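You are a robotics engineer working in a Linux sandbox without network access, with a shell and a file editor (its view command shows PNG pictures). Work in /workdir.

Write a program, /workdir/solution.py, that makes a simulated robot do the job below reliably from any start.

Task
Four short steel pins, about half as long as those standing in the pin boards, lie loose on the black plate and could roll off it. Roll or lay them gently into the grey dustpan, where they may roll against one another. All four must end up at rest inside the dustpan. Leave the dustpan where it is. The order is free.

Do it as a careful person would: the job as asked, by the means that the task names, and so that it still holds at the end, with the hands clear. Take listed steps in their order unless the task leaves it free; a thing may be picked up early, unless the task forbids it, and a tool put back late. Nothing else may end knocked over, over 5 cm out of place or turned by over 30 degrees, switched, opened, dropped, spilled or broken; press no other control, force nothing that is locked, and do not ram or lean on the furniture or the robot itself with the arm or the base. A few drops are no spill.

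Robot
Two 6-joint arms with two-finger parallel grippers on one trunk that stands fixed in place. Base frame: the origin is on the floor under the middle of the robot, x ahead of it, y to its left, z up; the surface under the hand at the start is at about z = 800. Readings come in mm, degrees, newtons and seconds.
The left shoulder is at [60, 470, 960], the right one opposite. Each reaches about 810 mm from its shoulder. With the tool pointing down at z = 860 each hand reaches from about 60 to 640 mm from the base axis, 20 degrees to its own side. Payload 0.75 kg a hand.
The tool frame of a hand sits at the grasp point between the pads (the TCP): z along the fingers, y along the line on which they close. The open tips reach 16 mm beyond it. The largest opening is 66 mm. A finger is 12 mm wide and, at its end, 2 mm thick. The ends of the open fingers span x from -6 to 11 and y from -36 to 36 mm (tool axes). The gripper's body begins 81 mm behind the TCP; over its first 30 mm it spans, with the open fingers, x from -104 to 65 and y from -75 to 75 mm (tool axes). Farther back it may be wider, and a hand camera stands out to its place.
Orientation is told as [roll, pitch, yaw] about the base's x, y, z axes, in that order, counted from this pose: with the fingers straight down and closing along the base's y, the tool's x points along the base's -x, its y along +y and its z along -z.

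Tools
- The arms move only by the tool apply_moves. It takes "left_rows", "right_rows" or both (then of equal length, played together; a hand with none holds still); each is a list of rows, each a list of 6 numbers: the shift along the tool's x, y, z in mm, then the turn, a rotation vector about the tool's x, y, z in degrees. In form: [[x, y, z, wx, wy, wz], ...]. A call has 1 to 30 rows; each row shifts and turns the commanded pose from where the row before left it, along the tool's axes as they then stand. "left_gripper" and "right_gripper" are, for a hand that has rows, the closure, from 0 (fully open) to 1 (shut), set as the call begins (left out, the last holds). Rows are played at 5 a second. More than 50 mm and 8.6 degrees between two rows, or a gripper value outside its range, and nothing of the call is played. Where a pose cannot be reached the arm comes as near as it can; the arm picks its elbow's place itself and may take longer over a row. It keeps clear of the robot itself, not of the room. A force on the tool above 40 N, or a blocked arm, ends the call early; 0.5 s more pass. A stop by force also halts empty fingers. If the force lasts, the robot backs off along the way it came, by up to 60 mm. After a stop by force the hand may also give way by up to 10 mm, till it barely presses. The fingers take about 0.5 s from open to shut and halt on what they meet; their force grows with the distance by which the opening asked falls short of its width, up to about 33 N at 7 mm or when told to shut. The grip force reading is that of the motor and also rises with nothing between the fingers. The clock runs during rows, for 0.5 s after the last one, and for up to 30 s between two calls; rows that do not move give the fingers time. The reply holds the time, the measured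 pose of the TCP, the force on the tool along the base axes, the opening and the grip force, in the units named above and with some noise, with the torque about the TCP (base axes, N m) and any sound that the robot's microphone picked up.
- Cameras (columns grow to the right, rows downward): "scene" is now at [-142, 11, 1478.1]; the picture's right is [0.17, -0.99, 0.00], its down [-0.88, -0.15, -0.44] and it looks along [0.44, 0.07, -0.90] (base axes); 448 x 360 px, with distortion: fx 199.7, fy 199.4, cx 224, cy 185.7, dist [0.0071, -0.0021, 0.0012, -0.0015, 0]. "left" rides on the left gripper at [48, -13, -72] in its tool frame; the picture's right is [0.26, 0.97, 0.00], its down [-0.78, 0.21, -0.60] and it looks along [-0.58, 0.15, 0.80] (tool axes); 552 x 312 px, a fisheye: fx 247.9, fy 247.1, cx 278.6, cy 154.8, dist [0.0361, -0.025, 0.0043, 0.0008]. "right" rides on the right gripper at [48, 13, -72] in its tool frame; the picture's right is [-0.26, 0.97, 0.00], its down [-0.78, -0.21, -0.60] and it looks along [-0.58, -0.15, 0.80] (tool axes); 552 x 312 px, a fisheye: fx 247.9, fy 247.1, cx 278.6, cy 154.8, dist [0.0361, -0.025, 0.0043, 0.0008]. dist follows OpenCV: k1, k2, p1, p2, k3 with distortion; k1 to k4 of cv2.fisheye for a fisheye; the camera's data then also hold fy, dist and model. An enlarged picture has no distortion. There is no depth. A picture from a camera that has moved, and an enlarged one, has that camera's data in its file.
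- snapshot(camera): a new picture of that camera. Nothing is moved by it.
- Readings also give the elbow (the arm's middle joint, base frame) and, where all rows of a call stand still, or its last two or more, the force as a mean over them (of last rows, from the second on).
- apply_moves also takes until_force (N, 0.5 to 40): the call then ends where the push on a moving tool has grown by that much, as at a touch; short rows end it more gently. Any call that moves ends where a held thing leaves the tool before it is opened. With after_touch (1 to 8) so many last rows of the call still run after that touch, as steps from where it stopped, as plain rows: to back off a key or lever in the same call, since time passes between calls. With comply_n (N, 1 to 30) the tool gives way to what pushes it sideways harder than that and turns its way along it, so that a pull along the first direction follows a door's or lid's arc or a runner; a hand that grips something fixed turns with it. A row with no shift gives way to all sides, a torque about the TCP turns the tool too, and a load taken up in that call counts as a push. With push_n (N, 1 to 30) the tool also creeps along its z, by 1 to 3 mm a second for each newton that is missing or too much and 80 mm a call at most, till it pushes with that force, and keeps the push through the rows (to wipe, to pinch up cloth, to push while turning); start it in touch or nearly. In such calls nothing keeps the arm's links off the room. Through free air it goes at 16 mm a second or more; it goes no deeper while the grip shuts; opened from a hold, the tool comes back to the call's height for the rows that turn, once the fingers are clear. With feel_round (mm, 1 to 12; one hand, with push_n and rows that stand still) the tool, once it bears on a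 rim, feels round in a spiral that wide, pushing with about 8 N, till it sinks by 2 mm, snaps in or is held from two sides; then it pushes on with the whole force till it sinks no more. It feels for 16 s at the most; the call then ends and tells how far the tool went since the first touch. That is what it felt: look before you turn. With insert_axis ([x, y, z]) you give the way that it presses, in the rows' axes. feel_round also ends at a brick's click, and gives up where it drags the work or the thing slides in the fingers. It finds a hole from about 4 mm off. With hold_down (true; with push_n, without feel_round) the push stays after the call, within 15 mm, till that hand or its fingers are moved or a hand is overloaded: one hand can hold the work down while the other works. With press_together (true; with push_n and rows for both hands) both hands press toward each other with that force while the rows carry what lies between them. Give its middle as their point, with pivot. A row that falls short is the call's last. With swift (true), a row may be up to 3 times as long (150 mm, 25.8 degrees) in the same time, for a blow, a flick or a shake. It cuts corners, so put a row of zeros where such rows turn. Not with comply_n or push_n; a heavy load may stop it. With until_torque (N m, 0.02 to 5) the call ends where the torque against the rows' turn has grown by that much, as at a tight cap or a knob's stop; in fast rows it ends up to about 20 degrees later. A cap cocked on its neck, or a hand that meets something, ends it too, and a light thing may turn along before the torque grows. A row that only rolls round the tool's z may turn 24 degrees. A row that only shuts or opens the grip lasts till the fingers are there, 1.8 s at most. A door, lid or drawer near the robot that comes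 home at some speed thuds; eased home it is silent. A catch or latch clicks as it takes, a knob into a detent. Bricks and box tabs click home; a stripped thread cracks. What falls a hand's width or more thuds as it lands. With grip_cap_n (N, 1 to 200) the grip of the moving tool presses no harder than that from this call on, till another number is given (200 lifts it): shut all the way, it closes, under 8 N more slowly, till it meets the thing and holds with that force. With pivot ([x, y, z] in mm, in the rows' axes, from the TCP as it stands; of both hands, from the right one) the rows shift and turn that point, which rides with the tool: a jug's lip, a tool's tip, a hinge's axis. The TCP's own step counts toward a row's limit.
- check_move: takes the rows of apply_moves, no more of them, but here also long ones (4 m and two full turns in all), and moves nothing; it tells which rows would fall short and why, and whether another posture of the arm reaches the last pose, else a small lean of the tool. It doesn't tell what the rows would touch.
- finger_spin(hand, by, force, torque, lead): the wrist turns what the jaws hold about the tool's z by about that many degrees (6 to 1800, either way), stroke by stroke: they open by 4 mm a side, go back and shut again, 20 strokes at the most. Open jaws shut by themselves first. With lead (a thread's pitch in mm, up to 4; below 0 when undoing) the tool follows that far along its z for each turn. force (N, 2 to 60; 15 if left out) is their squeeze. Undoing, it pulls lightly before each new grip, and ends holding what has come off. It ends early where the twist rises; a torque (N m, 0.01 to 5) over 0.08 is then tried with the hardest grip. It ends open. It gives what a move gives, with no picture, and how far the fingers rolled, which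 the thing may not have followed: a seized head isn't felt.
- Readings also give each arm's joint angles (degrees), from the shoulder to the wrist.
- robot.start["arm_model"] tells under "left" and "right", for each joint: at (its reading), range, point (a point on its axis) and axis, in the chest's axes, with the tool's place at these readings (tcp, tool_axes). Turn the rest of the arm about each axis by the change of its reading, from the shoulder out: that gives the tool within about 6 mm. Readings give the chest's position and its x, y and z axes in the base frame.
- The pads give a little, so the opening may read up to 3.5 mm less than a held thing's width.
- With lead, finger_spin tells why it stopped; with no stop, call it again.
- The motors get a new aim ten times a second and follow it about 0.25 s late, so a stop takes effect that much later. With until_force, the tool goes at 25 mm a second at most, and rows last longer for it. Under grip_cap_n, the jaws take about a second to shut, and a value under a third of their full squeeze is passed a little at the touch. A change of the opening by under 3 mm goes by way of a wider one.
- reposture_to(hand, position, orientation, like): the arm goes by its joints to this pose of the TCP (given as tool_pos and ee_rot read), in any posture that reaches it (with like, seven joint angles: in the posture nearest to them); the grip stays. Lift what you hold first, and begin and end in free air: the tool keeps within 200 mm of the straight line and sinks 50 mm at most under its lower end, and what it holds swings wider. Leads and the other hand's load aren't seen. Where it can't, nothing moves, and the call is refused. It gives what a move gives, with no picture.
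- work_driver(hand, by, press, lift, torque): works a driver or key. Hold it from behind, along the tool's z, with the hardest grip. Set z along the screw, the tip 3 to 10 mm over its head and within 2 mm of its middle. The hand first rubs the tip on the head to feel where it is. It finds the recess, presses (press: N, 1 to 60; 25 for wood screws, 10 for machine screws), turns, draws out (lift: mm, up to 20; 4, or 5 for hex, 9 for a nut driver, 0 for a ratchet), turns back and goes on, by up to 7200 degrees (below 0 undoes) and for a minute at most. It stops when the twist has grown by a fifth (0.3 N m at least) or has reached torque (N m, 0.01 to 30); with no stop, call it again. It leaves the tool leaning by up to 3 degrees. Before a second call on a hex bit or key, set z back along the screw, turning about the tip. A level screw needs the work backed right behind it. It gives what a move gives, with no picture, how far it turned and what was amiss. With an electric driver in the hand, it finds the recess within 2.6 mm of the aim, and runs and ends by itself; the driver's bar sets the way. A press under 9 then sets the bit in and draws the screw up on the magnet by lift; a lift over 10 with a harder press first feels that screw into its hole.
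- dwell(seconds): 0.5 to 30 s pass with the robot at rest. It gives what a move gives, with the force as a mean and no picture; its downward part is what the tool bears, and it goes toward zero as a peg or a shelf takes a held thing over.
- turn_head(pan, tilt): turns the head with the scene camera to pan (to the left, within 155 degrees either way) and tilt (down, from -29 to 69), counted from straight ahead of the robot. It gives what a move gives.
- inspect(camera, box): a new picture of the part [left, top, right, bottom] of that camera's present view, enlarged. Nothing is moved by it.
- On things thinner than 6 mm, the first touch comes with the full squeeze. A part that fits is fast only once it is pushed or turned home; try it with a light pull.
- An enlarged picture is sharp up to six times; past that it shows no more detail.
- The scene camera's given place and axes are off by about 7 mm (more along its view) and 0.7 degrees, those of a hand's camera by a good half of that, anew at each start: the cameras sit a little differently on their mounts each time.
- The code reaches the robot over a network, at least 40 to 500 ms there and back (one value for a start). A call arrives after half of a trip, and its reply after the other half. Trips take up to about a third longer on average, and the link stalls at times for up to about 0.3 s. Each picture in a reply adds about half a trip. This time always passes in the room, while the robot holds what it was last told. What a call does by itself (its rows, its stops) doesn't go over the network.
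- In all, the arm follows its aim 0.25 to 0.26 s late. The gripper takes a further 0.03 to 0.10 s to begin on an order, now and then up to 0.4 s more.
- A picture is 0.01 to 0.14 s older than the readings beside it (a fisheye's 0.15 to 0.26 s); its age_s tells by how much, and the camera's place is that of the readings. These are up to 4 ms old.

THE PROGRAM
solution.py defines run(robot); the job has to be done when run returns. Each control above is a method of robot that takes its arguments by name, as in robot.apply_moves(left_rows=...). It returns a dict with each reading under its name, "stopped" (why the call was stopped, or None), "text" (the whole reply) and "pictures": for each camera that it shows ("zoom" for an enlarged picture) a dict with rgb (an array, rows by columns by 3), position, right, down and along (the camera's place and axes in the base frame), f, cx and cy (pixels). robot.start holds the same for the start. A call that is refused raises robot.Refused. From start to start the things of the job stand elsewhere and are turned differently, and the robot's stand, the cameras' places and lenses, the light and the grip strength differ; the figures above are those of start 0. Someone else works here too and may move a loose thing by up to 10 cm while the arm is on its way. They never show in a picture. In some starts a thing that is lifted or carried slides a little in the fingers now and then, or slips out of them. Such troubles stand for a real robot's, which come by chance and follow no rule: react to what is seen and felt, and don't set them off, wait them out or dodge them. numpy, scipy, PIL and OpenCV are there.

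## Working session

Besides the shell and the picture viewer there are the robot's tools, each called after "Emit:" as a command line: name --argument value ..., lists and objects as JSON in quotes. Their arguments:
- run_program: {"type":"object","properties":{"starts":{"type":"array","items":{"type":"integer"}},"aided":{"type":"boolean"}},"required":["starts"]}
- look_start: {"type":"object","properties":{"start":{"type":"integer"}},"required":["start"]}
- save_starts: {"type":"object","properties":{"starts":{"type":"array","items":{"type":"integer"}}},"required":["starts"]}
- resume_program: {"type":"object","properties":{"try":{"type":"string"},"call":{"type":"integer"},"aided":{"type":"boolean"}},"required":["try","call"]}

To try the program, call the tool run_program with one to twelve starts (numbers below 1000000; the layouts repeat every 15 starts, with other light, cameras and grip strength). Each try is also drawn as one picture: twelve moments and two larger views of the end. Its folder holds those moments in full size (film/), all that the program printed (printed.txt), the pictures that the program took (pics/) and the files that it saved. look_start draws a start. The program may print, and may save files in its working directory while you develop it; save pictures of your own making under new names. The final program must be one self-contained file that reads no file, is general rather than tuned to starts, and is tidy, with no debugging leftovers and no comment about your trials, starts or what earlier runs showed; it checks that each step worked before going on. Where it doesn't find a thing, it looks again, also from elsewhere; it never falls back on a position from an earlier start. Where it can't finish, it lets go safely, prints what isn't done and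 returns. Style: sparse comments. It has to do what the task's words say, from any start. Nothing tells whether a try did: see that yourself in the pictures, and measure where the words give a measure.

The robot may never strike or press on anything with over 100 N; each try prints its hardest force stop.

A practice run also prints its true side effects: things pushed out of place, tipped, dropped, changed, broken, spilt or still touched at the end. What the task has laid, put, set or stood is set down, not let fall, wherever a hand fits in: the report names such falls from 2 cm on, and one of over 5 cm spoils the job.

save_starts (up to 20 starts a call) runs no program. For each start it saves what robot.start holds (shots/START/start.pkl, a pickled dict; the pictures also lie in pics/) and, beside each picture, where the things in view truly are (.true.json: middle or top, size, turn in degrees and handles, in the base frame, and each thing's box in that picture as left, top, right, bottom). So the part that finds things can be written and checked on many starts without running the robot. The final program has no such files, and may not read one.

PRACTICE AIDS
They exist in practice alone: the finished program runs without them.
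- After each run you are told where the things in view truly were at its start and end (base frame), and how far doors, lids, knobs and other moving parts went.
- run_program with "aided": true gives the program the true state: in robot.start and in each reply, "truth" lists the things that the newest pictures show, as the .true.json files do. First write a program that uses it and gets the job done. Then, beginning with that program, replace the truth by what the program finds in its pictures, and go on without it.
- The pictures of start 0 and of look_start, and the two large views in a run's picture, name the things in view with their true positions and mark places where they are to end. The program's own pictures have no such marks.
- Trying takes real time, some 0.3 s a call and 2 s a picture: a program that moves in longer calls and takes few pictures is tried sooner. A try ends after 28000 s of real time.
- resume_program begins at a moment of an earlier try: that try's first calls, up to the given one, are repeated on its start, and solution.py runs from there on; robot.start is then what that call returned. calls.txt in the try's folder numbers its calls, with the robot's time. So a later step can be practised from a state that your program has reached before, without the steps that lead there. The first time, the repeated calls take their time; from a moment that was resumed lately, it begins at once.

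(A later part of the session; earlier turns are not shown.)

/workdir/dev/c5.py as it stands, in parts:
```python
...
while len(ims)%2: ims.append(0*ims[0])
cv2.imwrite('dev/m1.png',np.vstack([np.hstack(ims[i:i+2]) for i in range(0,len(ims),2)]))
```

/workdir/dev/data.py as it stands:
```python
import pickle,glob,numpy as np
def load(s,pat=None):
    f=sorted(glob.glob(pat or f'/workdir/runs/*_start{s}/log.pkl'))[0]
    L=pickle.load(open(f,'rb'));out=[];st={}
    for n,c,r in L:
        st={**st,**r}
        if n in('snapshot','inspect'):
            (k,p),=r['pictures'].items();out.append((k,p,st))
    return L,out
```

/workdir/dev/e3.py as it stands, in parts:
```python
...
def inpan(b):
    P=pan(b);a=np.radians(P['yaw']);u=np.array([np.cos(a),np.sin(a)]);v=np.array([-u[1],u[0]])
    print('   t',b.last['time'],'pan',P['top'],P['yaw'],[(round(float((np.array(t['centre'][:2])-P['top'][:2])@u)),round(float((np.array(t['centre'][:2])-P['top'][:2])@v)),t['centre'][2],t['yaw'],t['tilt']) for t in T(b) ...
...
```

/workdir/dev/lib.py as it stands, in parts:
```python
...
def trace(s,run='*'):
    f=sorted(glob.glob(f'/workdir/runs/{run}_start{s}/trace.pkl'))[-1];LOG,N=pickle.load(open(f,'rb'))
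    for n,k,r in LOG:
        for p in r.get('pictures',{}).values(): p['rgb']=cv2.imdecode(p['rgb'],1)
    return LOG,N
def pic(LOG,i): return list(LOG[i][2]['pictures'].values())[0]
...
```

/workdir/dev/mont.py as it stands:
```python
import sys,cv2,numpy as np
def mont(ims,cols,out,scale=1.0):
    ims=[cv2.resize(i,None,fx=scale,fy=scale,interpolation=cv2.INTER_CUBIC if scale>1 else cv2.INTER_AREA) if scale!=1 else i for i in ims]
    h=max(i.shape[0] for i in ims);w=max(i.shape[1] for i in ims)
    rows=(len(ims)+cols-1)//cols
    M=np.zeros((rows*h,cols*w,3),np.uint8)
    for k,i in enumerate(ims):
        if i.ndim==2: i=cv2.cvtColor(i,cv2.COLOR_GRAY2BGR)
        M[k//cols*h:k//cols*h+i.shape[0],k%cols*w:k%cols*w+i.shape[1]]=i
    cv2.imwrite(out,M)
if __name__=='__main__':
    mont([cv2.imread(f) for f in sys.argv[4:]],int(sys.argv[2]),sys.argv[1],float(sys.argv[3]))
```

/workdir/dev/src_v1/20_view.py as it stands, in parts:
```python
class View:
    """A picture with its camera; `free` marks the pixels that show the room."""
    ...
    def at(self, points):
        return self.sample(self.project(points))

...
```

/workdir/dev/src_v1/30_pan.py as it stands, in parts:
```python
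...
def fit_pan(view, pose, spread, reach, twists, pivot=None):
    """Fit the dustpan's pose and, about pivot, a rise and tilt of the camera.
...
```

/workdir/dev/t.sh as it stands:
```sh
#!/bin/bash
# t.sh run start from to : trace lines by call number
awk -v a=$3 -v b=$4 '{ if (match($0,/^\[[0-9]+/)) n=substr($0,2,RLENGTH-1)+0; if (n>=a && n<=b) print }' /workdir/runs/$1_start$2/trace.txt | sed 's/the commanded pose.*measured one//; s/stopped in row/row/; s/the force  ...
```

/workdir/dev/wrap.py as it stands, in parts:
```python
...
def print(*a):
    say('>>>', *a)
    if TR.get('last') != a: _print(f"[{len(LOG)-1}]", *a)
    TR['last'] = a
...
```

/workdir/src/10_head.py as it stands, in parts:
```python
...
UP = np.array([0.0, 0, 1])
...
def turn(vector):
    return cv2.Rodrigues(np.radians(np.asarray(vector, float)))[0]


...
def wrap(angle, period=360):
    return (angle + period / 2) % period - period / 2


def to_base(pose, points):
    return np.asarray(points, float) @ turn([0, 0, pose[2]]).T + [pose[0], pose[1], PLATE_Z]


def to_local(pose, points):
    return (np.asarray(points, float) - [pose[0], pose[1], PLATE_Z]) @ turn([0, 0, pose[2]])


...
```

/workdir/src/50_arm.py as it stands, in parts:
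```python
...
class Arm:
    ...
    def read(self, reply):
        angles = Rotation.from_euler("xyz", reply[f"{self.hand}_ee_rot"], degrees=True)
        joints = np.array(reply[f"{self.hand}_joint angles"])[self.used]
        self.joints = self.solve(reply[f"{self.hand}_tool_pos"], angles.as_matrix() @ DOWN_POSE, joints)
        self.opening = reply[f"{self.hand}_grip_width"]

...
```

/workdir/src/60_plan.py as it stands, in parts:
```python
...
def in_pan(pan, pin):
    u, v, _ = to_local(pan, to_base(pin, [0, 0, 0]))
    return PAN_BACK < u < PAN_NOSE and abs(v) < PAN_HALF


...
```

```bash
cd /workdir && dev/t.sh 013 4 24 40;  dev/t.sh 013 4 56 74 | head -24; grep -n "TASK" runs/013_start4/trace.txt | head -5
```

```text
[24 36s] refind [ 313.5 -198.1 -1. ] exp [ 306.5 -198.8 -1. ]
[25 38s] grip 0 20.8 pan[365. 140. 179.] (306,300,11) (305,-204,11 a-1) (306,380,11) (306,-280,11)
[25 38s] PICKED [ 4.8 0. 11.8] pan[365. 140. 179.] (306,300,11) (305,-204,11 a-1) (306,380,11) (306,-280,11)
[26 39s] move r [ 304.1 -200.7 843.5 -2.2 0.2 32.4] err [-0.1 -0.4 -1.4 0.4 -0.3 0.1] F13 Fz-13 w20.8 
[28 52s] move r [362.6 117.9 848. 89.2 -18. 32.4] err [ 5.1 -5.9 -8.3 -0.4 -0.3 -1.3] F20 Fz2 w20.8 
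[28 52s] CARRIED believed [-10.3 20.2 27.8] pan[365. 140. 179.] (306,300,11) in(-8,25,29 a-1) (306,380,11) (306,-280,11)
[29 53s] move r [362.6 117.9 839.7 89.2 -18. 32.4] err [-0.7 0.5 -0.2 0.2 0.1 -0.5] F21 Fz2 w20.8 
[30 54s] move r [362.6 117.9 834.2 89.2 -18. 32.4] err [-0.7 1.2 1.2 0. -0.1 0.4] F7 Fz4 w20.8 
[31 56s] move r [362.6 117.9 828.2 89.2 -18. 32.4] err [ 0.7 -1. -0.6 -0.3 -0.1 0.3] F5 Fz4 w20.8 pan[365. 140. 179.] (306,300,11) in(-4,20,17 a0 t91) (306,380,11) (306,-280,11)
[32 57s] grip 29.0 29.0 pan[365. 140. 179.] (306,300,11) in(-4,20,15) (306,380,11) (306,-280,11)
[33 59s] move r [354. 116. 855.2 89.1 -18.1 32.3] err [ 0.5 1.8 2.5 -0.2 -0.2 0.3] F24 Fz-6 w29.0 
[34 61s] move r [336.7 83.1 910. 88.9 -18.2 32.6] err [ 0.5 0.8 1.2 -0. 0. 0.1] F21 Fz-5 w29.0 
[35 66s] move r [ 190. -430. 1060. 0. 0. 0.] err [-2.3 2.8 0.6 0.6 0.9 0.5] F9 Fz-8 w29.0 
[38 66s] SURVEY [ 361.8 140.8 -180.8] loose [296. 302.5 -0.8] [ 296.5 -281. 0.8] [297. 382.9 -0.5] laid [-5.7 14.9 -0.3] 
 truth pan[365. 140. 179.] (306,300,11) in(-4,20,15) (306,380,11) (306,-280,11)
[38 66s] TASK right [ 296.5 -281. 0.8] cost53 [ 295.4 -281. 817.6 0.8 0. 33. ] 44.0
[39 70s] move r [ 295.4 -281. 902.6 0.8 0. 33. ] err [-3. -1. 0.5 0.1 -0.1 -0.5] F8 Fz8 w43.9 
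[40 70s] refind [ 307.5 -280.5 -1.5] exp [ 296.5 -281. 0.8]
[56 104s] move r [344. 120.6 833.1 89.2 -12. 33.5] err [ 0.2 -0.5 0.5 -0.2 -0. 0.2] F23 Fz2 w21.1 pan[365. 140. 179.] (306,300,11) in(-4,20,15) (306,380,11) in(23,25,16 a1 t89)
[57 105s] move r [344. 120.6 827.1 89.2 -12. 33.5] err [ 1.4 1.9 5.6 -0.3 -0.2 0.4] F21 Fz6 w21.1 pan[365. 140. 179.] (306,300,11) in(-4,20,14) (306,380,11) in(21,23,15)
[58 107s] move r [344. 120.6 827.1 89.2 -12. 33.5] err [ 2.2 2.9 5.4 -0.3 -0.4 0.8] F17 Fz11 w21.1 pan[365. 140. 179.] (306,300,11) in(-4,19,14) (306,380,11) in(21,22,15)
[59 109s] grip 29.0 29.2 pan[365. 140. 179.] (306,300,11) in(-69,19,14) (306,380,11) in(19,22,15)
[60 111s] move r [339.3 123.7 861.7 88.9 -12.4 34.3] err [ -4.6 -4.3 -12. 0.7 0.5 -1.5] F23 Fz-5 w29.2 
[61 113s] move r [321.8 79.9 910. 89.6 -11.9 32.7] err [ 0.4 0.8 1.3 -0.3 0.1 0.6] F22 Fz-3 w29.2 
[62 114s] STOP the right arm is out of reach [315.3 48.4 918.9 84.5 -10.6 31.6] F [9.6, 17.2, -1.6] st486 pan[365. 140. 179.] (306,300,11) in(-69,19,14) (306,380,11) in(29,23,15)
[62 114s] >>> Looking again: the right arm is out of reach.
[63 115s] STOP the right arm is out of reach [311.4 33.5 934.5 82.5 -9.9 32. ] F [7.5, 16.3, -3.3] st475 pan[365. 140. 179.] (306,300,11) in(-69,19,14) (306,380,11) in(29,23,15)
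[63 115s] >>> Looking again: the right arm is out of reach.
[64 116s] STOP the right arm is out of reach [308.2 16.3 947.4 80.3 -8.6 32.3] F [7.1, 15.2, -3.3] st463 pan[365. 140. 179.] (306,300,11) in(-69,19,14) (306,380,11) in(29,23,15)
[64 116s] >>> Looking again: the right arm is out of reach.
[65 117s] STOP the right arm is out of reach [305.2 -0.5 959.1 78.1 -7.6 32.2] F [7.6, 14.6, -1.4] st453 pan[365. 140. 179.] (306,300,11) in(-69,19,14) (306,380,11) in(29,23,15)
[65 117s] >>> Looking again: the right arm is out of reach.
[66 118s] STOP the right arm is out of reach [303.3 -17.3 970. 75.8 -6.5 32.5] F [7.6, 15.2, -2.2] st442 pan[365. 140. 179.] (306,300,11) in(-69,19,14) (306,380,11) in(29,23,15)
[66 118s] >>> Looking again: the right arm is out of reach.
[67 119s] STOP the right arm is out of reach [300.5 -35. 980.1 73.7 -5.4 32.5] F [7.8, 15.4, -1.9] st432 pan[365. 140. 179.] (306,300,11) in(-69,19,14) (306,380,11) in(29,23,15)
[67 119s] >>> Looking again: the right arm is out of reach.
[68 120s] STOP the right arm is out of reach [297.9 -46.1 985.8 72.3 -4.8 32.2] F [7.0, 14.7, -0.2] st426 pan[365. 140. 179.] (306,300,11) in(-69,19,14) (306,380,11) in(29,23,15)
[68 120s] >>> Looking again: the right arm is out of reach.
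[69 121s] STOP the right arm is out of reach [296.9 -57.8 991.1 70.8 -3.8 32. ] F [6.6, 10.2, -4.1] st420 pan[365. 140. 179.] (306,300,11) in(-69,19,14) (306,380,11) in(29,23,15)
[69 121s] >>> Looking again: the right arm is out of reach.
[70 122s] STOP the right arm is out of reach [293.8 -68.2 997.5 69.5 -3.3 32.1] F [7.7, 13.7, -0.7] st414 pan[365. 140. 179.] (306,300,11) in(-69,19,14) (306,380,11) in(29,23,15)
[70 122s] >>> Looking again: the right arm is out of reach.
13:[16 22s] TASK right [ 296.5 -200.8    0.5] cost47  [ 295.4 -200.8  817.6    0.5    0.    33. ] 44.0
36:[38 66s] TASK right [ 296.5 -281.     0.8] cost53  [ 295.4 -281.   817.6    0.8    0.    33. ] 44.0
```

```bash
cd /workdir && dev/t.sh 013 4 40 55; python3 - <<'E'
exec(open('dev/lib.py').read())
L,N=trace(4,'013')
for i in (62,66,70):
    t=L[i][2]['text'];print([l[:300] for l in t.split('\n') if 'reach' in l or 'right_joint' in l], L[i][2]['stopped']);print(np.array(L[i][1]['right_rows'][:3]))
print('carried errors (truth - believed), pan frame')
for f in sorted(glob.glob('runs/013_start*/trace.pkl')):
    L,N=pickle.load(open(f,'rb'))
    for n in N:
        if n['kind']=='carried':
            P=[t for t in n['truth'] if 'top' in t and t['name']=='dustpan'][0];pan=np.array([*P['top'][:2],P['yaw']])
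            c=min((np.array(t['centre']) for t in n['truth'] if t['name'].startswith('short')),key=lambda c:np.linalg.norm(c-n['mid']))
            print(f[5:16],n['call'],n['hand'][0],f"st{n['stretch']:.0f}",n['pose'][3:],to_local(pan,c)-to_local(n['pan'],n['mid']),'in' if in_pan(pan,[*c[:2],0]) else '',n['hold'][1])
E
```

```text
[40 70s] refind [ 307.5 -280.5 -1.5] exp [ 296.5 -281. 0.8]
[41 72s] move r [ 306.4 -280.5 849.6 -1.5 0. 33. ] err [-2.6 -0.1 -1.1 0.4 -0.3 -0.6] F7 Fz6 w43.9 
[42 72s] refind [ 319. -279.7 -0.8] exp [ 307.5 -280.5 -1.5]
[43 75s] move r [ 306.4 -279.5 830.6 -0.8 0. 33. ] err [ 0.1 0.2 -0.7 0. 0.4 -0.6] F6 Fz5 w43.9 
[44 77s] STOP row 7 (right hand): touch [ 306.3 -278.6 821.6 -0.5 0.3 33. ] F [-2.6, -2.2, 3.1] st238 pan[365. 140. 179.] (306,300,11) in(-4,20,15) (306,380,11) (306,-280,11)
[45 78s] move r [ 306.4 -279.5 824.6 -0.8 0. 33. ] err [ 0.2 0.3 1.3 -0.4 0.3 -0. ] F10 Fz-10 w43.8 
[46 78s] refind [ 319. -278.2 -1. ] exp [ 307.5 -279.5 -0.8]
[47 80s] grip 0 21.1 pan[365. 140. 179.] (306,300,11) in(-4,20,15) (306,380,11) (306,-280,12)
[47 80s] PICKED [ 6.9 -0. 10.3] pan[365. 140. 179.] (306,300,11) in(-4,20,15) (306,380,11) (306,-280,12)
[48 82s] move r [ 307.6 -277.3 843.4 -0.8 0.5 33.5] err [-2.5 -1.8 -2.5 0.2 -0.3 -0.8] F12 Fz-12 w21.1 
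[49 85s] STOP the right arm is out of reach [ 303.3 -200.7 846.5 45.7 -0.8 34.6] F [-7.1, -8.7, 2.9] st255 pan[365. 140. 179.] (306,300,11) in(-4,20,15) (306,380,11) (298,-200,31 a47 t92)
[50 86s] move r [ 303.3 -200.7 844.6 45.7 -0.8 34.6] err [-0.2 0.6 0.5 0.4 0.1 -0.1] F7 Fz2 w21.1 
[52 95s] STOP the right arm is out of reach [288.6 63.7 862.2 69.5 0.6 33.5] F [-6.8, -16.7, -0.7] st475 pan[365. 140. 179.] (306,300,11) in(-4,20,15) (306,380,11) in(78,85,44 a-20 t89)
[53 96s] move r [288.6 63.7 863. 69.5 0.6 33.5] err [ 0.3 0.2 -0.7 -0.1 -0.2 -0. ] F6 Fz-3 w21.1 
[54 100s] move r [333.3 120.7 868.6 89.2 -12. 33.5] err [-0.6 2.5 2.3 0. -0. 0.1] F22 Fz0 w21.1 
[54 100s] CARRIED believed [26.3 11.5 58.8] pan[365. 140. 179.] (306,300,11) in(-4,20,15) (306,380,11) in(34,23,52 a1 t89)
[55 102s] move r [333.3 120.7 833.1 89.2 -12. 33.5] err [-0.2 -0.2 0.9 0.2 -0.1 0. ] F6 Fz4 w21.1 pan[365. 140. 179.] (306,300,11) in(-4,20,15) (306,380,11) in(33,26,16 a1 t89)
['right_joint angles: [62.9, 26.0, 0.0, 87.0, -175.2, -37.5, 154.0]', 'right hand out of reach, approached as far as the arm can: row 2 (row 2: joint 4 at its end (1 is at the shoulder); short by 33.0 mm and 7.0 degrees)'] None
[[ 21.6   7.8 -22.8   2.5   3.1   4.8]
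 [ 24.7   2.9 -22.2   2.2   3.2   5. ]
 [ 25.3  -0.2 -20.9   2.1   3.    5. ]]
['right_joint angles: [60.6, 11.2, 0.0, 99.7, -175.2, -39.7, 161.8]', 'right hand out of reach, approached as far as the arm can: row 1 (row 1: joint 4 at its end (1 is at the shoulder); short by 19.0 mm and 4.0 degrees)'] None
[[ 18.4   0.1 -33.6   2.9   1.4   4.7]
 [ 24.3  -2.9 -18.6   2.3   2.8   4.9]
 [ 24.7  -5.4 -17.4   2.1   2.7   4.9]]
['right_joint angles: [58.5, 1.1, 0.0, 107.2, -175.3, -43.1, 167.2]', 'right hand out of reach, approached as far as the arm can: row 1 (row 1: joint 4 at its end (1 is at the shoulder); short by 25.0 mm and 4.0 degrees)'] None
[[ 21.6  -2.  -29.9   3.    1.5   4.9]
 [ 24.7  -5.9 -16.9   2.5   2.8   5.1]
 [ 24.7  -8.9 -15.5   2.3   2.8   5.2]]
carried errors (truth - believed), pan frame
013_start0/ 28 l st549 [-95.8  23.6  32. ] [ 3.1  4.8 -1.6] in [ 7.1 -0.  10.9]
013_start0/ 49 r st535 [ 84.3 -11.4   9.3] [ 1.8 -4.8  1.3] in [ 3.6 -0.  10.4]
013_start0/ 71 r st538 [ 84.  -11.8   9.3] [ 1.4 -3.   1.9] in [ 4.2 -0.   9.8]
013_start0/ 93 l st487 [15.1  0.3  0.6] [ 3.   2.7 -1.1]  [ 2.8 -0.   9.1]
013_start10 31 l st549 [-15.1 -23.4  33.4] [13.3 -2.8 -3.2] in [5.8 0.  8.7]
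013_start10 63 l st566 [-14.9 -23.3  32.6] [14.7 -2.2 -5.3] in [5.6 0.  8.6]
013_start10 72 l st273 [-0.7 -1.1 33.6] [12.6  0.5 -5.8]  [5.6 0.  8.6]
013_start10 98 l st572 [-15.2 -23.2  32.8] [13.4 -3.2 -3.5] in [ 4.3 -0.   7.9]
013_start10 120 r st529 [-15.5  11.7   9.9] [ 2.9  2.7 -1.4] in [4.  0.  9.3]
013_start10 142 r st531 [-15.5  11.5   9.3] [ 3.4  2.2 -0. ] in [ 1.7  0.  11.7]
013_start10 150 r st333 [ 0.7  0.7 10.1] [ 3.2 -4.1 -2. ]  [ 1.7  0.  11.7]
013_start10 188 r st528 [-15.6  11.5  10. ] [ 3.4  3.3 -1.5] in [4.2 0.  9.9]
013_start2/ 31 r st543 [90.7 -6.1 17.2] [ 1.3 -0.9  1.3] in [2.7 0.  9.5]
013_start2/ 61 r st539 [ 90.9 -17.4  17.5] [ 0.7 -1.5  1.4] in [ 4.5 -0.  11.9]
013_start2/ 83 l st540 [15.2 -0.2  0.5] [1.4 3.7 0.8]  [ 4.   0.  11.3]
013_start2/ 107 r st544 [ 90.9 -18.6  26. ] [2.1 0.1 1.9] in [3.2 0.  8.2]
013_start2/ 129 l st541 [14.7 -0.   0.3] [0.8 3.3 1.5]  [ 4.9 -0.  11. ]
013_start2/ 150 r st540 [ 90.6 -23.7  26.5] [ 1.9 -1.2  2.4] in [ 5.1 -0.  11.5]
013_start4/ 28 r st544 [ 88.8 -18.3  31.1] [1.9 4.7 1.2] in [ 4.8  0.  11.8]
013_start4/ 54 r st543 [ 89.2 -12.   33.6] [ 7.3 11.1 -6.8] in [ 6.9 -0.  10.3]
013_start8/ 28 l st558 [-117.3   23.9   18.5] [ 0.1 -3.1 -2.3] in [ 5.8 -0.  11.3]
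013_start8/ 49 r st553 [ 62.7 -18.2  32.7] [-2.  -2.5  3.7] in [ 5.4  0.  10.5]
013_start8/ 70 r st560 [ 63.4 -23.5  32.2] [-2.2  0.9  2.4] in [ 5.3  0.  10.7]
013_start8/ 93 l st544 [-15.6 -11.3  25.7] [ 0.3 -0.9 -0.5]  [ 5.9  0.  10.1]
013_start8/ 117 r st563 [ 62.9 -23.5  33.2] [-2.6  0.1  2.4] in [ 3.4 -0.   7.9]
013_start8/ 126 r st227 [ 0.1  1.  33.3] [-10.6  -3.5  -2.9]  [ 3.4 -0.   7.9]
013_start8/ 147 r st564 [ 62.5 -24.2  31. ] [-2.6  0.6  3.1] in [ 4.7  0.  12. ]
013_start8/ 156 r st229 [ 0.   1.2 32.9] [-10.4  -3.7  -2.3]  [ 4.7  0.  12. ]
013_start8/ 177 r st566 [ 62.7 -23.9  32.2] [-2.7  0.5  2.7] in [ 7.6 -0.   9.6]
```

```bash
cd /workdir && dev/t.sh 013 10 9 24; cat > dev/c6.py <<'E'
exec(open('dev/lib.py').read())
def close_view(L,n):
    i=n['call'];v=View(pic(L,i));sh=np.zeros(3) if n['shift'] is None else n['shift']
    fit,share,count=fit_pan(v,n['pan']-sh,np.array([30,30,10,8,.5,.5]),25,range(-6,7,3));v.position+=sh+fit[3]*UP;v.axes=turn([*fit[4:],0])@v.axes
    return v,fit[:3]+sh
def true_pins(n):
    P=[t for t in n['truth'] if 'top' in t and t['name']=='dustpan'][0];pan=np.array([*P['top'][:2],P['yaw']])
    return [np.r_[to_local(pan,t['centre']),wrap(t['yaw']-pan[2],180),t['tilt']] for t in n['truth'] if t['name'].startswith('short')]
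if __name__=='__main__':
  D=[]
  for f in sorted(glob.glob('runs/01[0-9]_start*/trace.pkl')):
    run,s=f[5:8],int(f.split('start')[1].split('/')[0]);L,N=trace(s,run);S=[n for n in N if n['kind']=='survey'];ref=close_view(L,S[0]);last=None
    for n in S[1:]:
        T=[p for p in true_pins(n) if abs(p[0])<160 and abs(p[1])<150];key=np.round(np.ravel(T)/2).tolist()
        if T and key!=last: D.append((run,s,n['call'],ref,close_view(L,n),T))
        last=key
  pickle.dump(D,open('dev/inpan.pkl','wb'));print(len(D))
E
python3 dev/c6.py; cat > dev/c7.py <<'E'
exec(open('dev/lib.py').read())
D=pickle.load(open('dev/inpan.pkl','rb'));ims=[]
u,v=np.meshgrid(np.arange(-95,140,1.),np.arange(-135,136,1.),indexing='ij');G=np.dstack([u,v,0*u+14.5])
for run,s,c,(r,rp),(w,wp),T in D:
    if len(T)>=3:
        d=w.at(to_base(wp,G))-r.at(to_base(rp,G));im=np.clip(128+150*np.nan_to_num(d),0,255).astype(np.uint8);cv2.putText(im,f'{run} {s} {c}',(3,230),0,.45,255);ims.append(im)
while len(ims)%5: ims.append(0*ims[0])
cv2.imwrite('dev/m1.png',np.vstack([np.hstack(ims[i:i+5]) for i in range(0,len(ims),5)]))
E
python3 dev/c7.py
```

```text
[9 11s] sight [ 527.5 -47.7 -105.6] exp [ 529.6 -52.7 -105.6] jerr [-0.5 0.1 -0.7 1.8 0.9 -2.8]
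[10 15s] move l [ 190. 430. 1060. 0. 0. 0.] err [ 0.7 0.4 0.5 0. -1. 0.9] F11 Fz7 w29.7 
[11 18s] move r [ 403.2 -164.9 980. 41.6 0. 15. ] err [-7.4 5.6 -2. 0.2 0. -0.6] F15 Fz-3 w30.0 
[12 18s] sight [ 532.1 -42.2 -105.6] exp [ 529.6 -52.7 -105.6] jerr [ 0.5 0.6 -1.4 -1.5 2.2 0.1]
[13 21s] move r [ 190. -430. 1060. 0. 0. 0.] err [0.8 0.7 0.8 0.2 0.7 0.4] F10 Fz5 w30.0 
[16 21s] SURVEY [ 529.8 -45. -105.6] loose [398.5 243.6 -0.8] [398. 323.2 -0.2] [ 393. -337.9 -0.5] [ 394. -257.1 -0.2] laid 
 truth pan[ 533. -38. -105.] (406,250,11) (405,-250,11) (406,330,11) (405,-330,11)
[16 21s] TASK left [398.5 243.6 -0.8] cost56 [397.4 243.6 817.6 -0.8 0. 33. ] 44.0
[17 26s] move l [397.4 243.6 902.6 -0.8 0. 33. ] err [-4.1 -4.1 -2.8 -0.4 0.1 -0.2] F13 Fz2 w43.9 
[18 26s] refind [403.2 257.1 -0.8] exp [398.5 243.6 -0.8]
[19 28s] move l [402.1 257.1 849.6 -0.8 0. 33. ] err [ 1.6 -2.9 1.4 0. 0.1 0.6] F7 Fz6 w43.9 
[20 28s] refind [410.7 257. -0.5] exp [403.2 257.1 -0.8]
[21 29s] move l [402.1 257. 849.6 -0.5 0. 33. ] err [-0.2 0.1 0. -0.2 -0.3 -0.1] F16 Fz-4 w43.9 
[22 29s] refind [410.2 257. -0.2] exp [403.2 257. -0.5]
[23 31s] move l [402.1 257. 830.6 -0.2 0. 33. ] err [-0.2 -0.5 -0.6 -0. -0.2 -0. ] F6 Fz5 w43.9 
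[24 33s] STOP row 8 (left hand): touch [401.7 256.4 820.1 -0.8 0.3 33.1] F [-3.3, 3.0, 1.3] st316 pan[ 533. -38. -105.] (406,250,11) (405,-250,11) (406,330,11) (405,-330,11)
46
```

View /workdir/dev/m1.png

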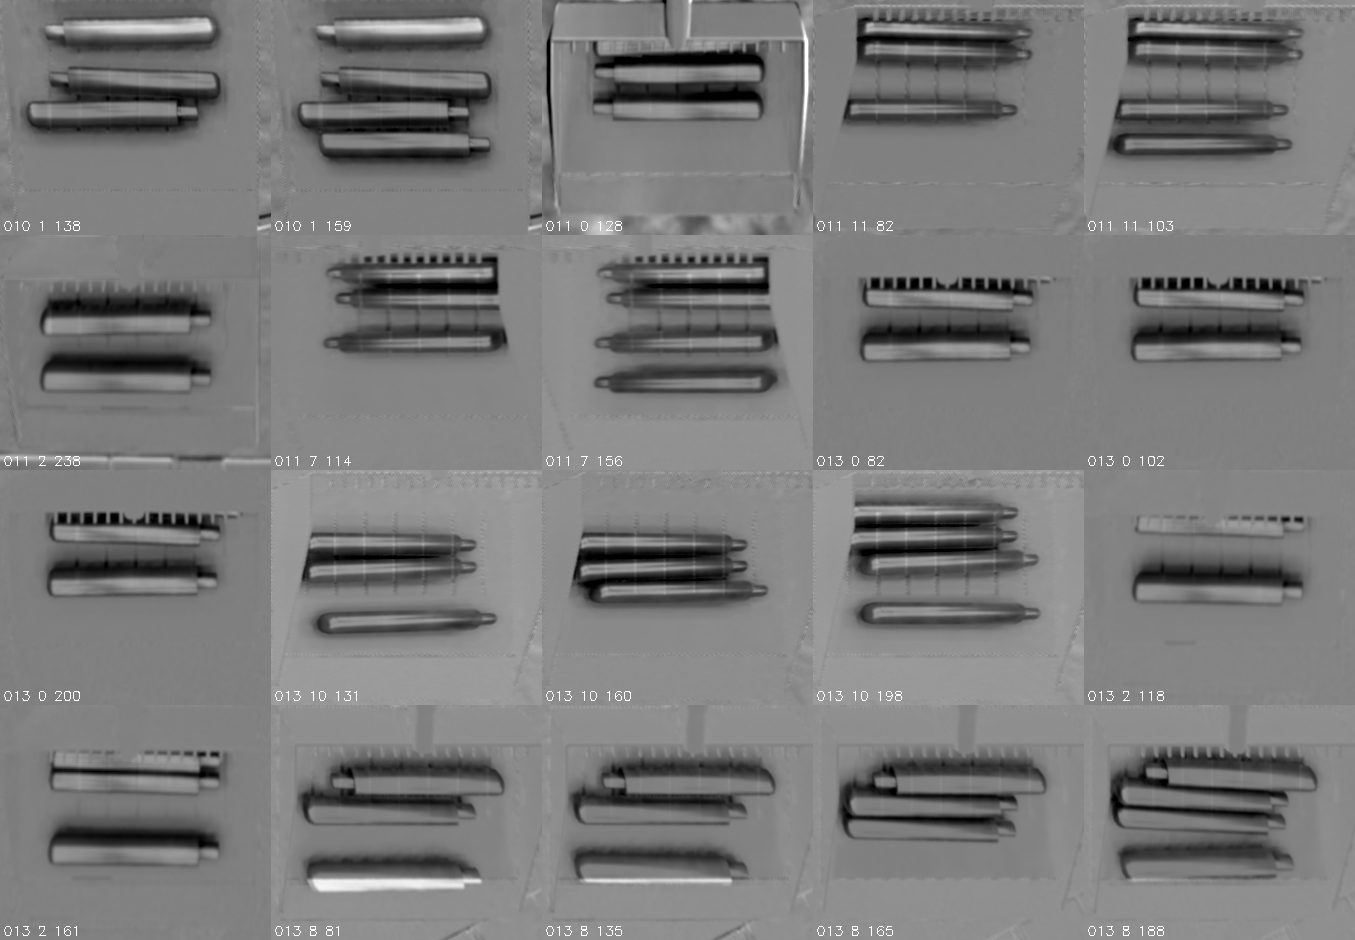

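```bash
cd /workdir; wc -l src/*.py; cat src/10_head.py src/20_view.py src/30_pan.py
```

```text
   89 src/10_head.py
  100 src/20_view.py
   85 src/30_pan.py
  160 src/35_find.py
   75 src/40_hand.py
  183 src/50_arm.py
  255 src/60_plan.py
  200 src/70_job.py
 1147 total
"""Lay the four loose steel pins crosswise into the dustpan.

Lengths are in mm, angles in degrees. A thing on the plate has the pose (x, y, yaw). The
dustpan's frame has its origin in the middle of its floor, u toward the lip and v across.
A hand's pose is (x, y, z, yaw, roll, pitch): it rolls about the pin and pitches along it.
"""
import itertools
from collections import namedtuple
from contextlib import suppress
from functools import lru_cache
from types import SimpleNamespace

import cv2
import numpy as np
from scipy.optimize import least_squares
from scipy.sparse import csr_matrix
from scipy.sparse.csgraph import dijkstra
from scipy.spatial.transform import Rotation

PLATE_Z = 800.0
WORK_AREA = ((130, 760), (-620, 620))
PIN_COUNT = 4
PIN_R = 11.0
PIN_BUTT, PIN_SHOULDER, PIN_TIP = -78.0, 73.0, 91.0  # along the pin from its centre of mass
PAN_BACK, PAN_KNEE, PAN_RIDGE, PAN_NOSE, PAN_LIP = -82.0, -30.0, 88.0, 122.0, 133.5
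PAN_HALF, PAN_WALL, PAN_FLOOR, PAN_COMB = 122.5, 46.0, 3.5, -68.0
LAY_PITCH, LAST_SLOT = 31.0, 48.0
HANDLE = np.array([[-76.0, 0, 42], [-200, 0, 52]])
HANDLE_R = 12.0
FULL_OPENING = 66.0
TIP_Z, WRIST = 16.0, 200.0  # fingertips beyond the TCP, wrist behind it
EASY_STRETCH, MOST_STRETCH = 535.0, 585.0
SIDE = {"left": 1, "right": -1}
UP = np.array([0.0, 0, 1])
DOWN_POSE = np.diag([-1.0, 1, -1])


class Setback(Exception):
    """A step did not go as planned."""


class Stopped(Setback):
    """The robot ended a move early."""


def turn(vector):
    return cv2.Rodrigues(np.radians(np.asarray(vector, float)))[0]


def turn_vector(matrix):
    return Rotation.from_matrix(matrix).as_rotvec(degrees=True)


def unit(v):
    return v / np.linalg.norm(v, axis=-1, keepdims=True)


def heading(yaw):
    return np.stack([np.cos(np.radians(yaw)), np.sin(np.radians(yaw)), np.zeros(np.shape(yaw))], axis=-1)


def bearing(vector):
    return np.degrees(np.arctan2(vector[..., 1], vector[..., 0]))


def wrap(angle, period=360):
    return (angle + period / 2) % period - period / 2


def to_base(pose, points):
    return np.asarray(points, float) @ turn([0, 0, pose[2]]).T + [pose[0], pose[1], PLATE_Z]


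def to_local(pose, points):
    return (np.asarray(points, float) - [pose[0], pose[1], PLATE_Z]) @ turn([0, 0, pose[2]])


def line(a, b, step):
    """Points about a step apart between a and b."""
    a, b = np.asarray(a, float), np.asarray(b, float)
    n = max(1, round(np.linalg.norm(b - a) / step))
    return a + np.outer((np.arange(n) + 0.5) / n, b - a)


def segment_distance(points, a, b):
    t = np.clip((points - a) @ (b - a) / ((b - a) @ (b - a)), 0, 1)
    return np.linalg.norm(points - a - t[..., None] * (b - a), axis=-1)


class View:
    """A picture with its camera; `free` marks the pixels that show the room."""

    def __init__(self, picture):
        self.position = np.array(picture["position"], float)
        self.axes = np.array([picture[k] for k in ("right", "down", "along")], float).T
        self.focal = np.array([picture["f"], picture.get("fy", picture["f"])])
        self.centre = np.array([picture["cx"], picture["cy"]])
        self.fisheye = picture["dist"][:4] if picture.get("model") == "fisheye" else None
        grey = cv2.GaussianBlur(np.asarray(picture["rgb"], np.float32).mean(axis=2), (0, 0), 0.8)
        self.level = np.log(grey + 12)
        self.free = np.ones(grey.shape, np.uint8)
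        if self.fisheye is not None:
            rim = cv2.morphologyEx((grey < 3).astype(np.uint8), cv2.MORPH_OPEN, np.ones((5, 5)))
            self.free = 1 - cv2.dilate(rim, np.ones((9, 9)))

    def pixels(self, local):
        """Where points given in the camera's axes show."""
        if self.fisheye is None:
            return local[..., :2] / np.maximum(local[..., 2:], 1e-3) * self.focal + self.centre
        radius = np.maximum(np.hypot(local[..., 0], local[..., 1]), 1e-6)
        angle = np.minimum(np.arctan2(radius, local[..., 2]), 1.6)
        bent = angle * np.polyval([*self.fisheye[::-1], 1], angle ** 2)
        return local[..., :2] * (bent / radius)[..., None] * self.focal + self.centre

    def project(self, points):
        return self.pixels((points - self.position) @ self.axes)

    def sample(self, pixels):
        """Log brightness at these pixels, NaN where the room is not seen."""
        flat = np.clip(pixels, -1e4, 1e4).reshape(-1, 2).astype(np.float32)
        n = len(flat)
        grid = np.resize(flat, (n // 1000 + 1, 1000, 2))
        level = cv2.remap(self.level, grid, None, cv2.INTER_LINEAR, borderMode=cv2.BORDER_REPLICATE)
        level[cv2.remap(self.free, grid, None, cv2.INTER_NEAREST) == 0] = np.nan
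        return level.ravel()[:n].reshape(pixels.shape[:-1])

    def at(self, points):
        return self.sample(self.project(points))

    def hide(self, points, margin):
        """Mask the outline of a convex body."""
        hull = cv2.convexHull(np.clip(self.project(points), -2e3, 2e3).astype(np.int32))
        cv2.fillConvexPoly(self.free, hull, 0)
        cv2.polylines(self.free, [hull], True, 0, 2 * margin)


def mean_seen(values, axis=-1, least=1):
    seen = np.isfinite(values)
    count = seen.sum(axis=axis)
    return np.where(count >= least, np.where(seen, values, 0).sum(axis=axis) / np.maximum(count, 1), np.nan)


def find_steps(view, pixels, normals, reach):
    """How far along its normal each pixel's bright-to-dark step lies, and how strong it is."""
    shifts = np.arange(-reach - 1.5, reach + 2, 0.5)
    profile = view.sample(pixels[:, None] + shifts[:, None] * normals[:, None])
    ratio = np.nan_to_num(profile[:, :-4] - profile[:, 4:], nan=0)
    step = np.nan_to_num(np.exp(profile[:, :-4]) - np.exp(profile[:, 4:]), nan=0)
    shifts, rows = shifts[2:-2], np.arange(len(step))
    best = 1 + np.argmax((np.minimum(step, 200 * ratio) * np.exp(-0.5 * (shifts / reach) ** 2))[:, 1:-1], axis=1)
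    before, peak, after = (step[rows, best + k] for k in (-1, 0, 1))
    fine = np.clip((before - after) / np.minimum(2 * (before - 2 * peak + after), -1e-6), -1, 1)
    seen = np.isfinite(profile[:, profile.shape[1] // 2])
    return shifts[best] + 0.5 * fine, np.where(seen, ratio[rows, best], np.nan)


def fit_outline(view, outline, place, guess, spread, reaches, start=None, least_step=0.12):
    """Fit parameters so that a model's outline lies on the picture's edges.

    outline(x) gives model points and their dark-side neighbours, place(x, points) their pixels.
    Returns the parameters, the share of visible points that found an edge, and their count.
    """
    x = np.array(guess if start is None else start, float)
    share, count = 0.0, 0
    for reach in reaches:
        points, beside = outline(x)
        pixels = place(x, points)
        normals = unit(place(x, beside) - pixels + 1e-9)
        shift, strength = find_steps(view, pixels, normals, reach)
        good = np.nan_to_num(strength) > least_step
        if good.sum() < 8:
            return x, 0.0, 0
        target = (pixels + shift[:, None] * normals)[good]
        weight = np.minimum(strength[good] / 0.3, 1)

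        def misses(p):
            return ((place(p, points[good]) - target) * normals[good]).sum(axis=1)

        for _ in range(3):
            miss = misses(x)
            slope = np.stack([(misses(x + 0.01 * d) - miss) / 0.01 for d in np.eye(len(x))], axis=1)
            w = weight / (1 + (miss / (0.3 * reach)) ** 2) / 3
            prior = 1 / np.square(spread)
            x -= np.linalg.solve(slope.T * w @ slope + np.diag(prior), slope.T * w @ miss + prior * (x - guess))
        count = int((np.abs(misses(x)) < 1.5).sum())
        share = count / np.isfinite(strength).sum()
    return x, share, count


def side_wall(v):
    return [(PAN_BACK, v, 0), (PAN_BACK, v, PAN_WALL), (PAN_KNEE, v, PAN_WALL), (PAN_NOSE, v, 3), (PAN_NOSE, v, 0)]


def across_pan(u0, z0, u1, z1):
    return [(u0, -PAN_HALF, z0), (u0, PAN_HALF, z0), (u1, PAN_HALF, z1), (u1, -PAN_HALF, z1)]


# Faces with their shade: 2 is the bright plastic, 1 the rubber lip, 0 the plate around them.
PAN_FACES = [(np.array(face, float), shade) for face, shade in [
    (side_wall(PAN_HALF), 2), (side_wall(-PAN_HALF), 2), (across_pan(PAN_BACK, 0, PAN_BACK, PAN_WALL), 2),
    (across_pan(PAN_BACK, PAN_FLOOR, PAN_RIDGE, 5), 2), (across_pan(PAN_RIDGE, 5, PAN_LIP, 0.5), 1)]]


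def pan_shade(eye, points):
    """The shade seen along the rays from eye through points (dustpan frame); -1 on the handle."""
    rays = unit(points - eye)
    depth = np.full(rays.shape[:-1], np.inf)
    shades = np.zeros(rays.shape[:-1], int)
    for face, shade in PAN_FACES:
        sides = np.roll(face, -1, axis=0) - face
        normal = np.cross(sides[0], sides[1])
        distance = (face[0] - eye) @ normal / (rays @ normal + 1e-9)
        inward = np.cross(normal, sides)
        hits = eye + distance[..., None] * rays
        inside = (hits @ inward.T >= (face * inward).sum(axis=1)).all(axis=-1) & (distance > 0) & (distance < depth)
        depth[inside], shades[inside] = distance[inside], shade
    spine = line(*HANDLE, 8) - eye
    shades[((spine ** 2).sum(axis=1) - (rays @ spine.T) ** 2).min(axis=-1) < (HANDLE_R + 3) ** 2] = -1
    return shades


def pan_outline(eye):
    """Points on the dustpan's bright-to-dark edges as seen from eye, and their dark neighbours."""
    edges = [(face[i - 1], face[i]) for face, _ in PAN_FACES[:2] for i in (1, 2, 3, 0)]
    edges += [PAN_FACES[2][0][:2], PAN_FACES[2][0][2:], PAN_FACES[4][0][:2], PAN_FACES[4][0][2:]]
    runs = [line(a, b, 5) for a, b in edges]
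    points = np.vstack(runs)
    aside = np.vstack([unit(np.cross(run - eye, b - a)) for run, (a, b) in zip(runs, edges)])
    one, other = pan_shade(eye, points + 1.5 * aside), pan_shade(eye, points - 1.5 * aside)
    keep = (one != other) & (one >= 0) & (other >= 0)
    return points[keep], (points + np.sign(other - one)[:, None] * aside)[keep]


def slide_outline(view, pixels, normals, reach, twists):
    """The picture shift and twist (about the outline's middle) that best lays it on edges."""
    step = max(2, reach / 14)
    grid = np.arange(-reach, reach + 0.1, step)
    shifts = np.stack(np.meshgrid(grid, grid), axis=-1).reshape(-1, 1, 2)
    middle = pixels.mean(axis=0)
    best = (-np.inf, pixels)
    for twist in twists:
        spin = turn([0, 0, twist])[:2, :2].T
        moved, out = (pixels - middle) @ spin + middle + shifts, 1.3 * step * normals @ spin
        score = np.nansum(np.tanh(2 * (view.sample(moved - out) - view.sample(moved + out))), axis=1)
        if score.max() > best[0]:
            best = (score.max(), moved[score.argmax()])
    return best[1]


def fit_pan(view, pose, spread, reach, twists, pivot=None):
    """Fit the dustpan's pose and, about pivot, a rise and tilt of the camera.

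    Returns [x, y, yaw, rise, tilt x, tilt y], the share of matched edge points and their count.
    """
    pivot = view.position if pivot is None else pivot

    def local_eye(x):
        return to_local(x, turn([x[4], x[5], 0]) @ (view.position - pivot) + pivot + x[3] * UP)

    def place(x, points):
        return view.project((to_base(x, points) - pivot - x[3] * UP) @ turn([x[4], x[5], 0]) + pivot)

    guess = np.array([*pose, 0, 0, 0], float)
    points, beside = (p[::2] for p in pan_outline(local_eye(guess)))
    pixels = place(guess, points)
    near = (np.abs(pixels - view.centre) < view.centre + reach).all(axis=1)
    if near.sum() < 10:
        return guess, 0.0, 0
    points, pixels, normals = points[near], pixels[near], unit(place(guess, beside[near]) - pixels[near])
    slid = slide_outline(view, pixels, normals, reach, twists)
    start = least_squares(lambda x: np.r_[(place(x, points) - slid).ravel() / 15, (x - guess) / spread], guess).x
    return fit_outline(view, lambda x: pan_outline(local_eye(x)), place, guess, spread, (10, 7, 5, 3, 2), start=start)
```

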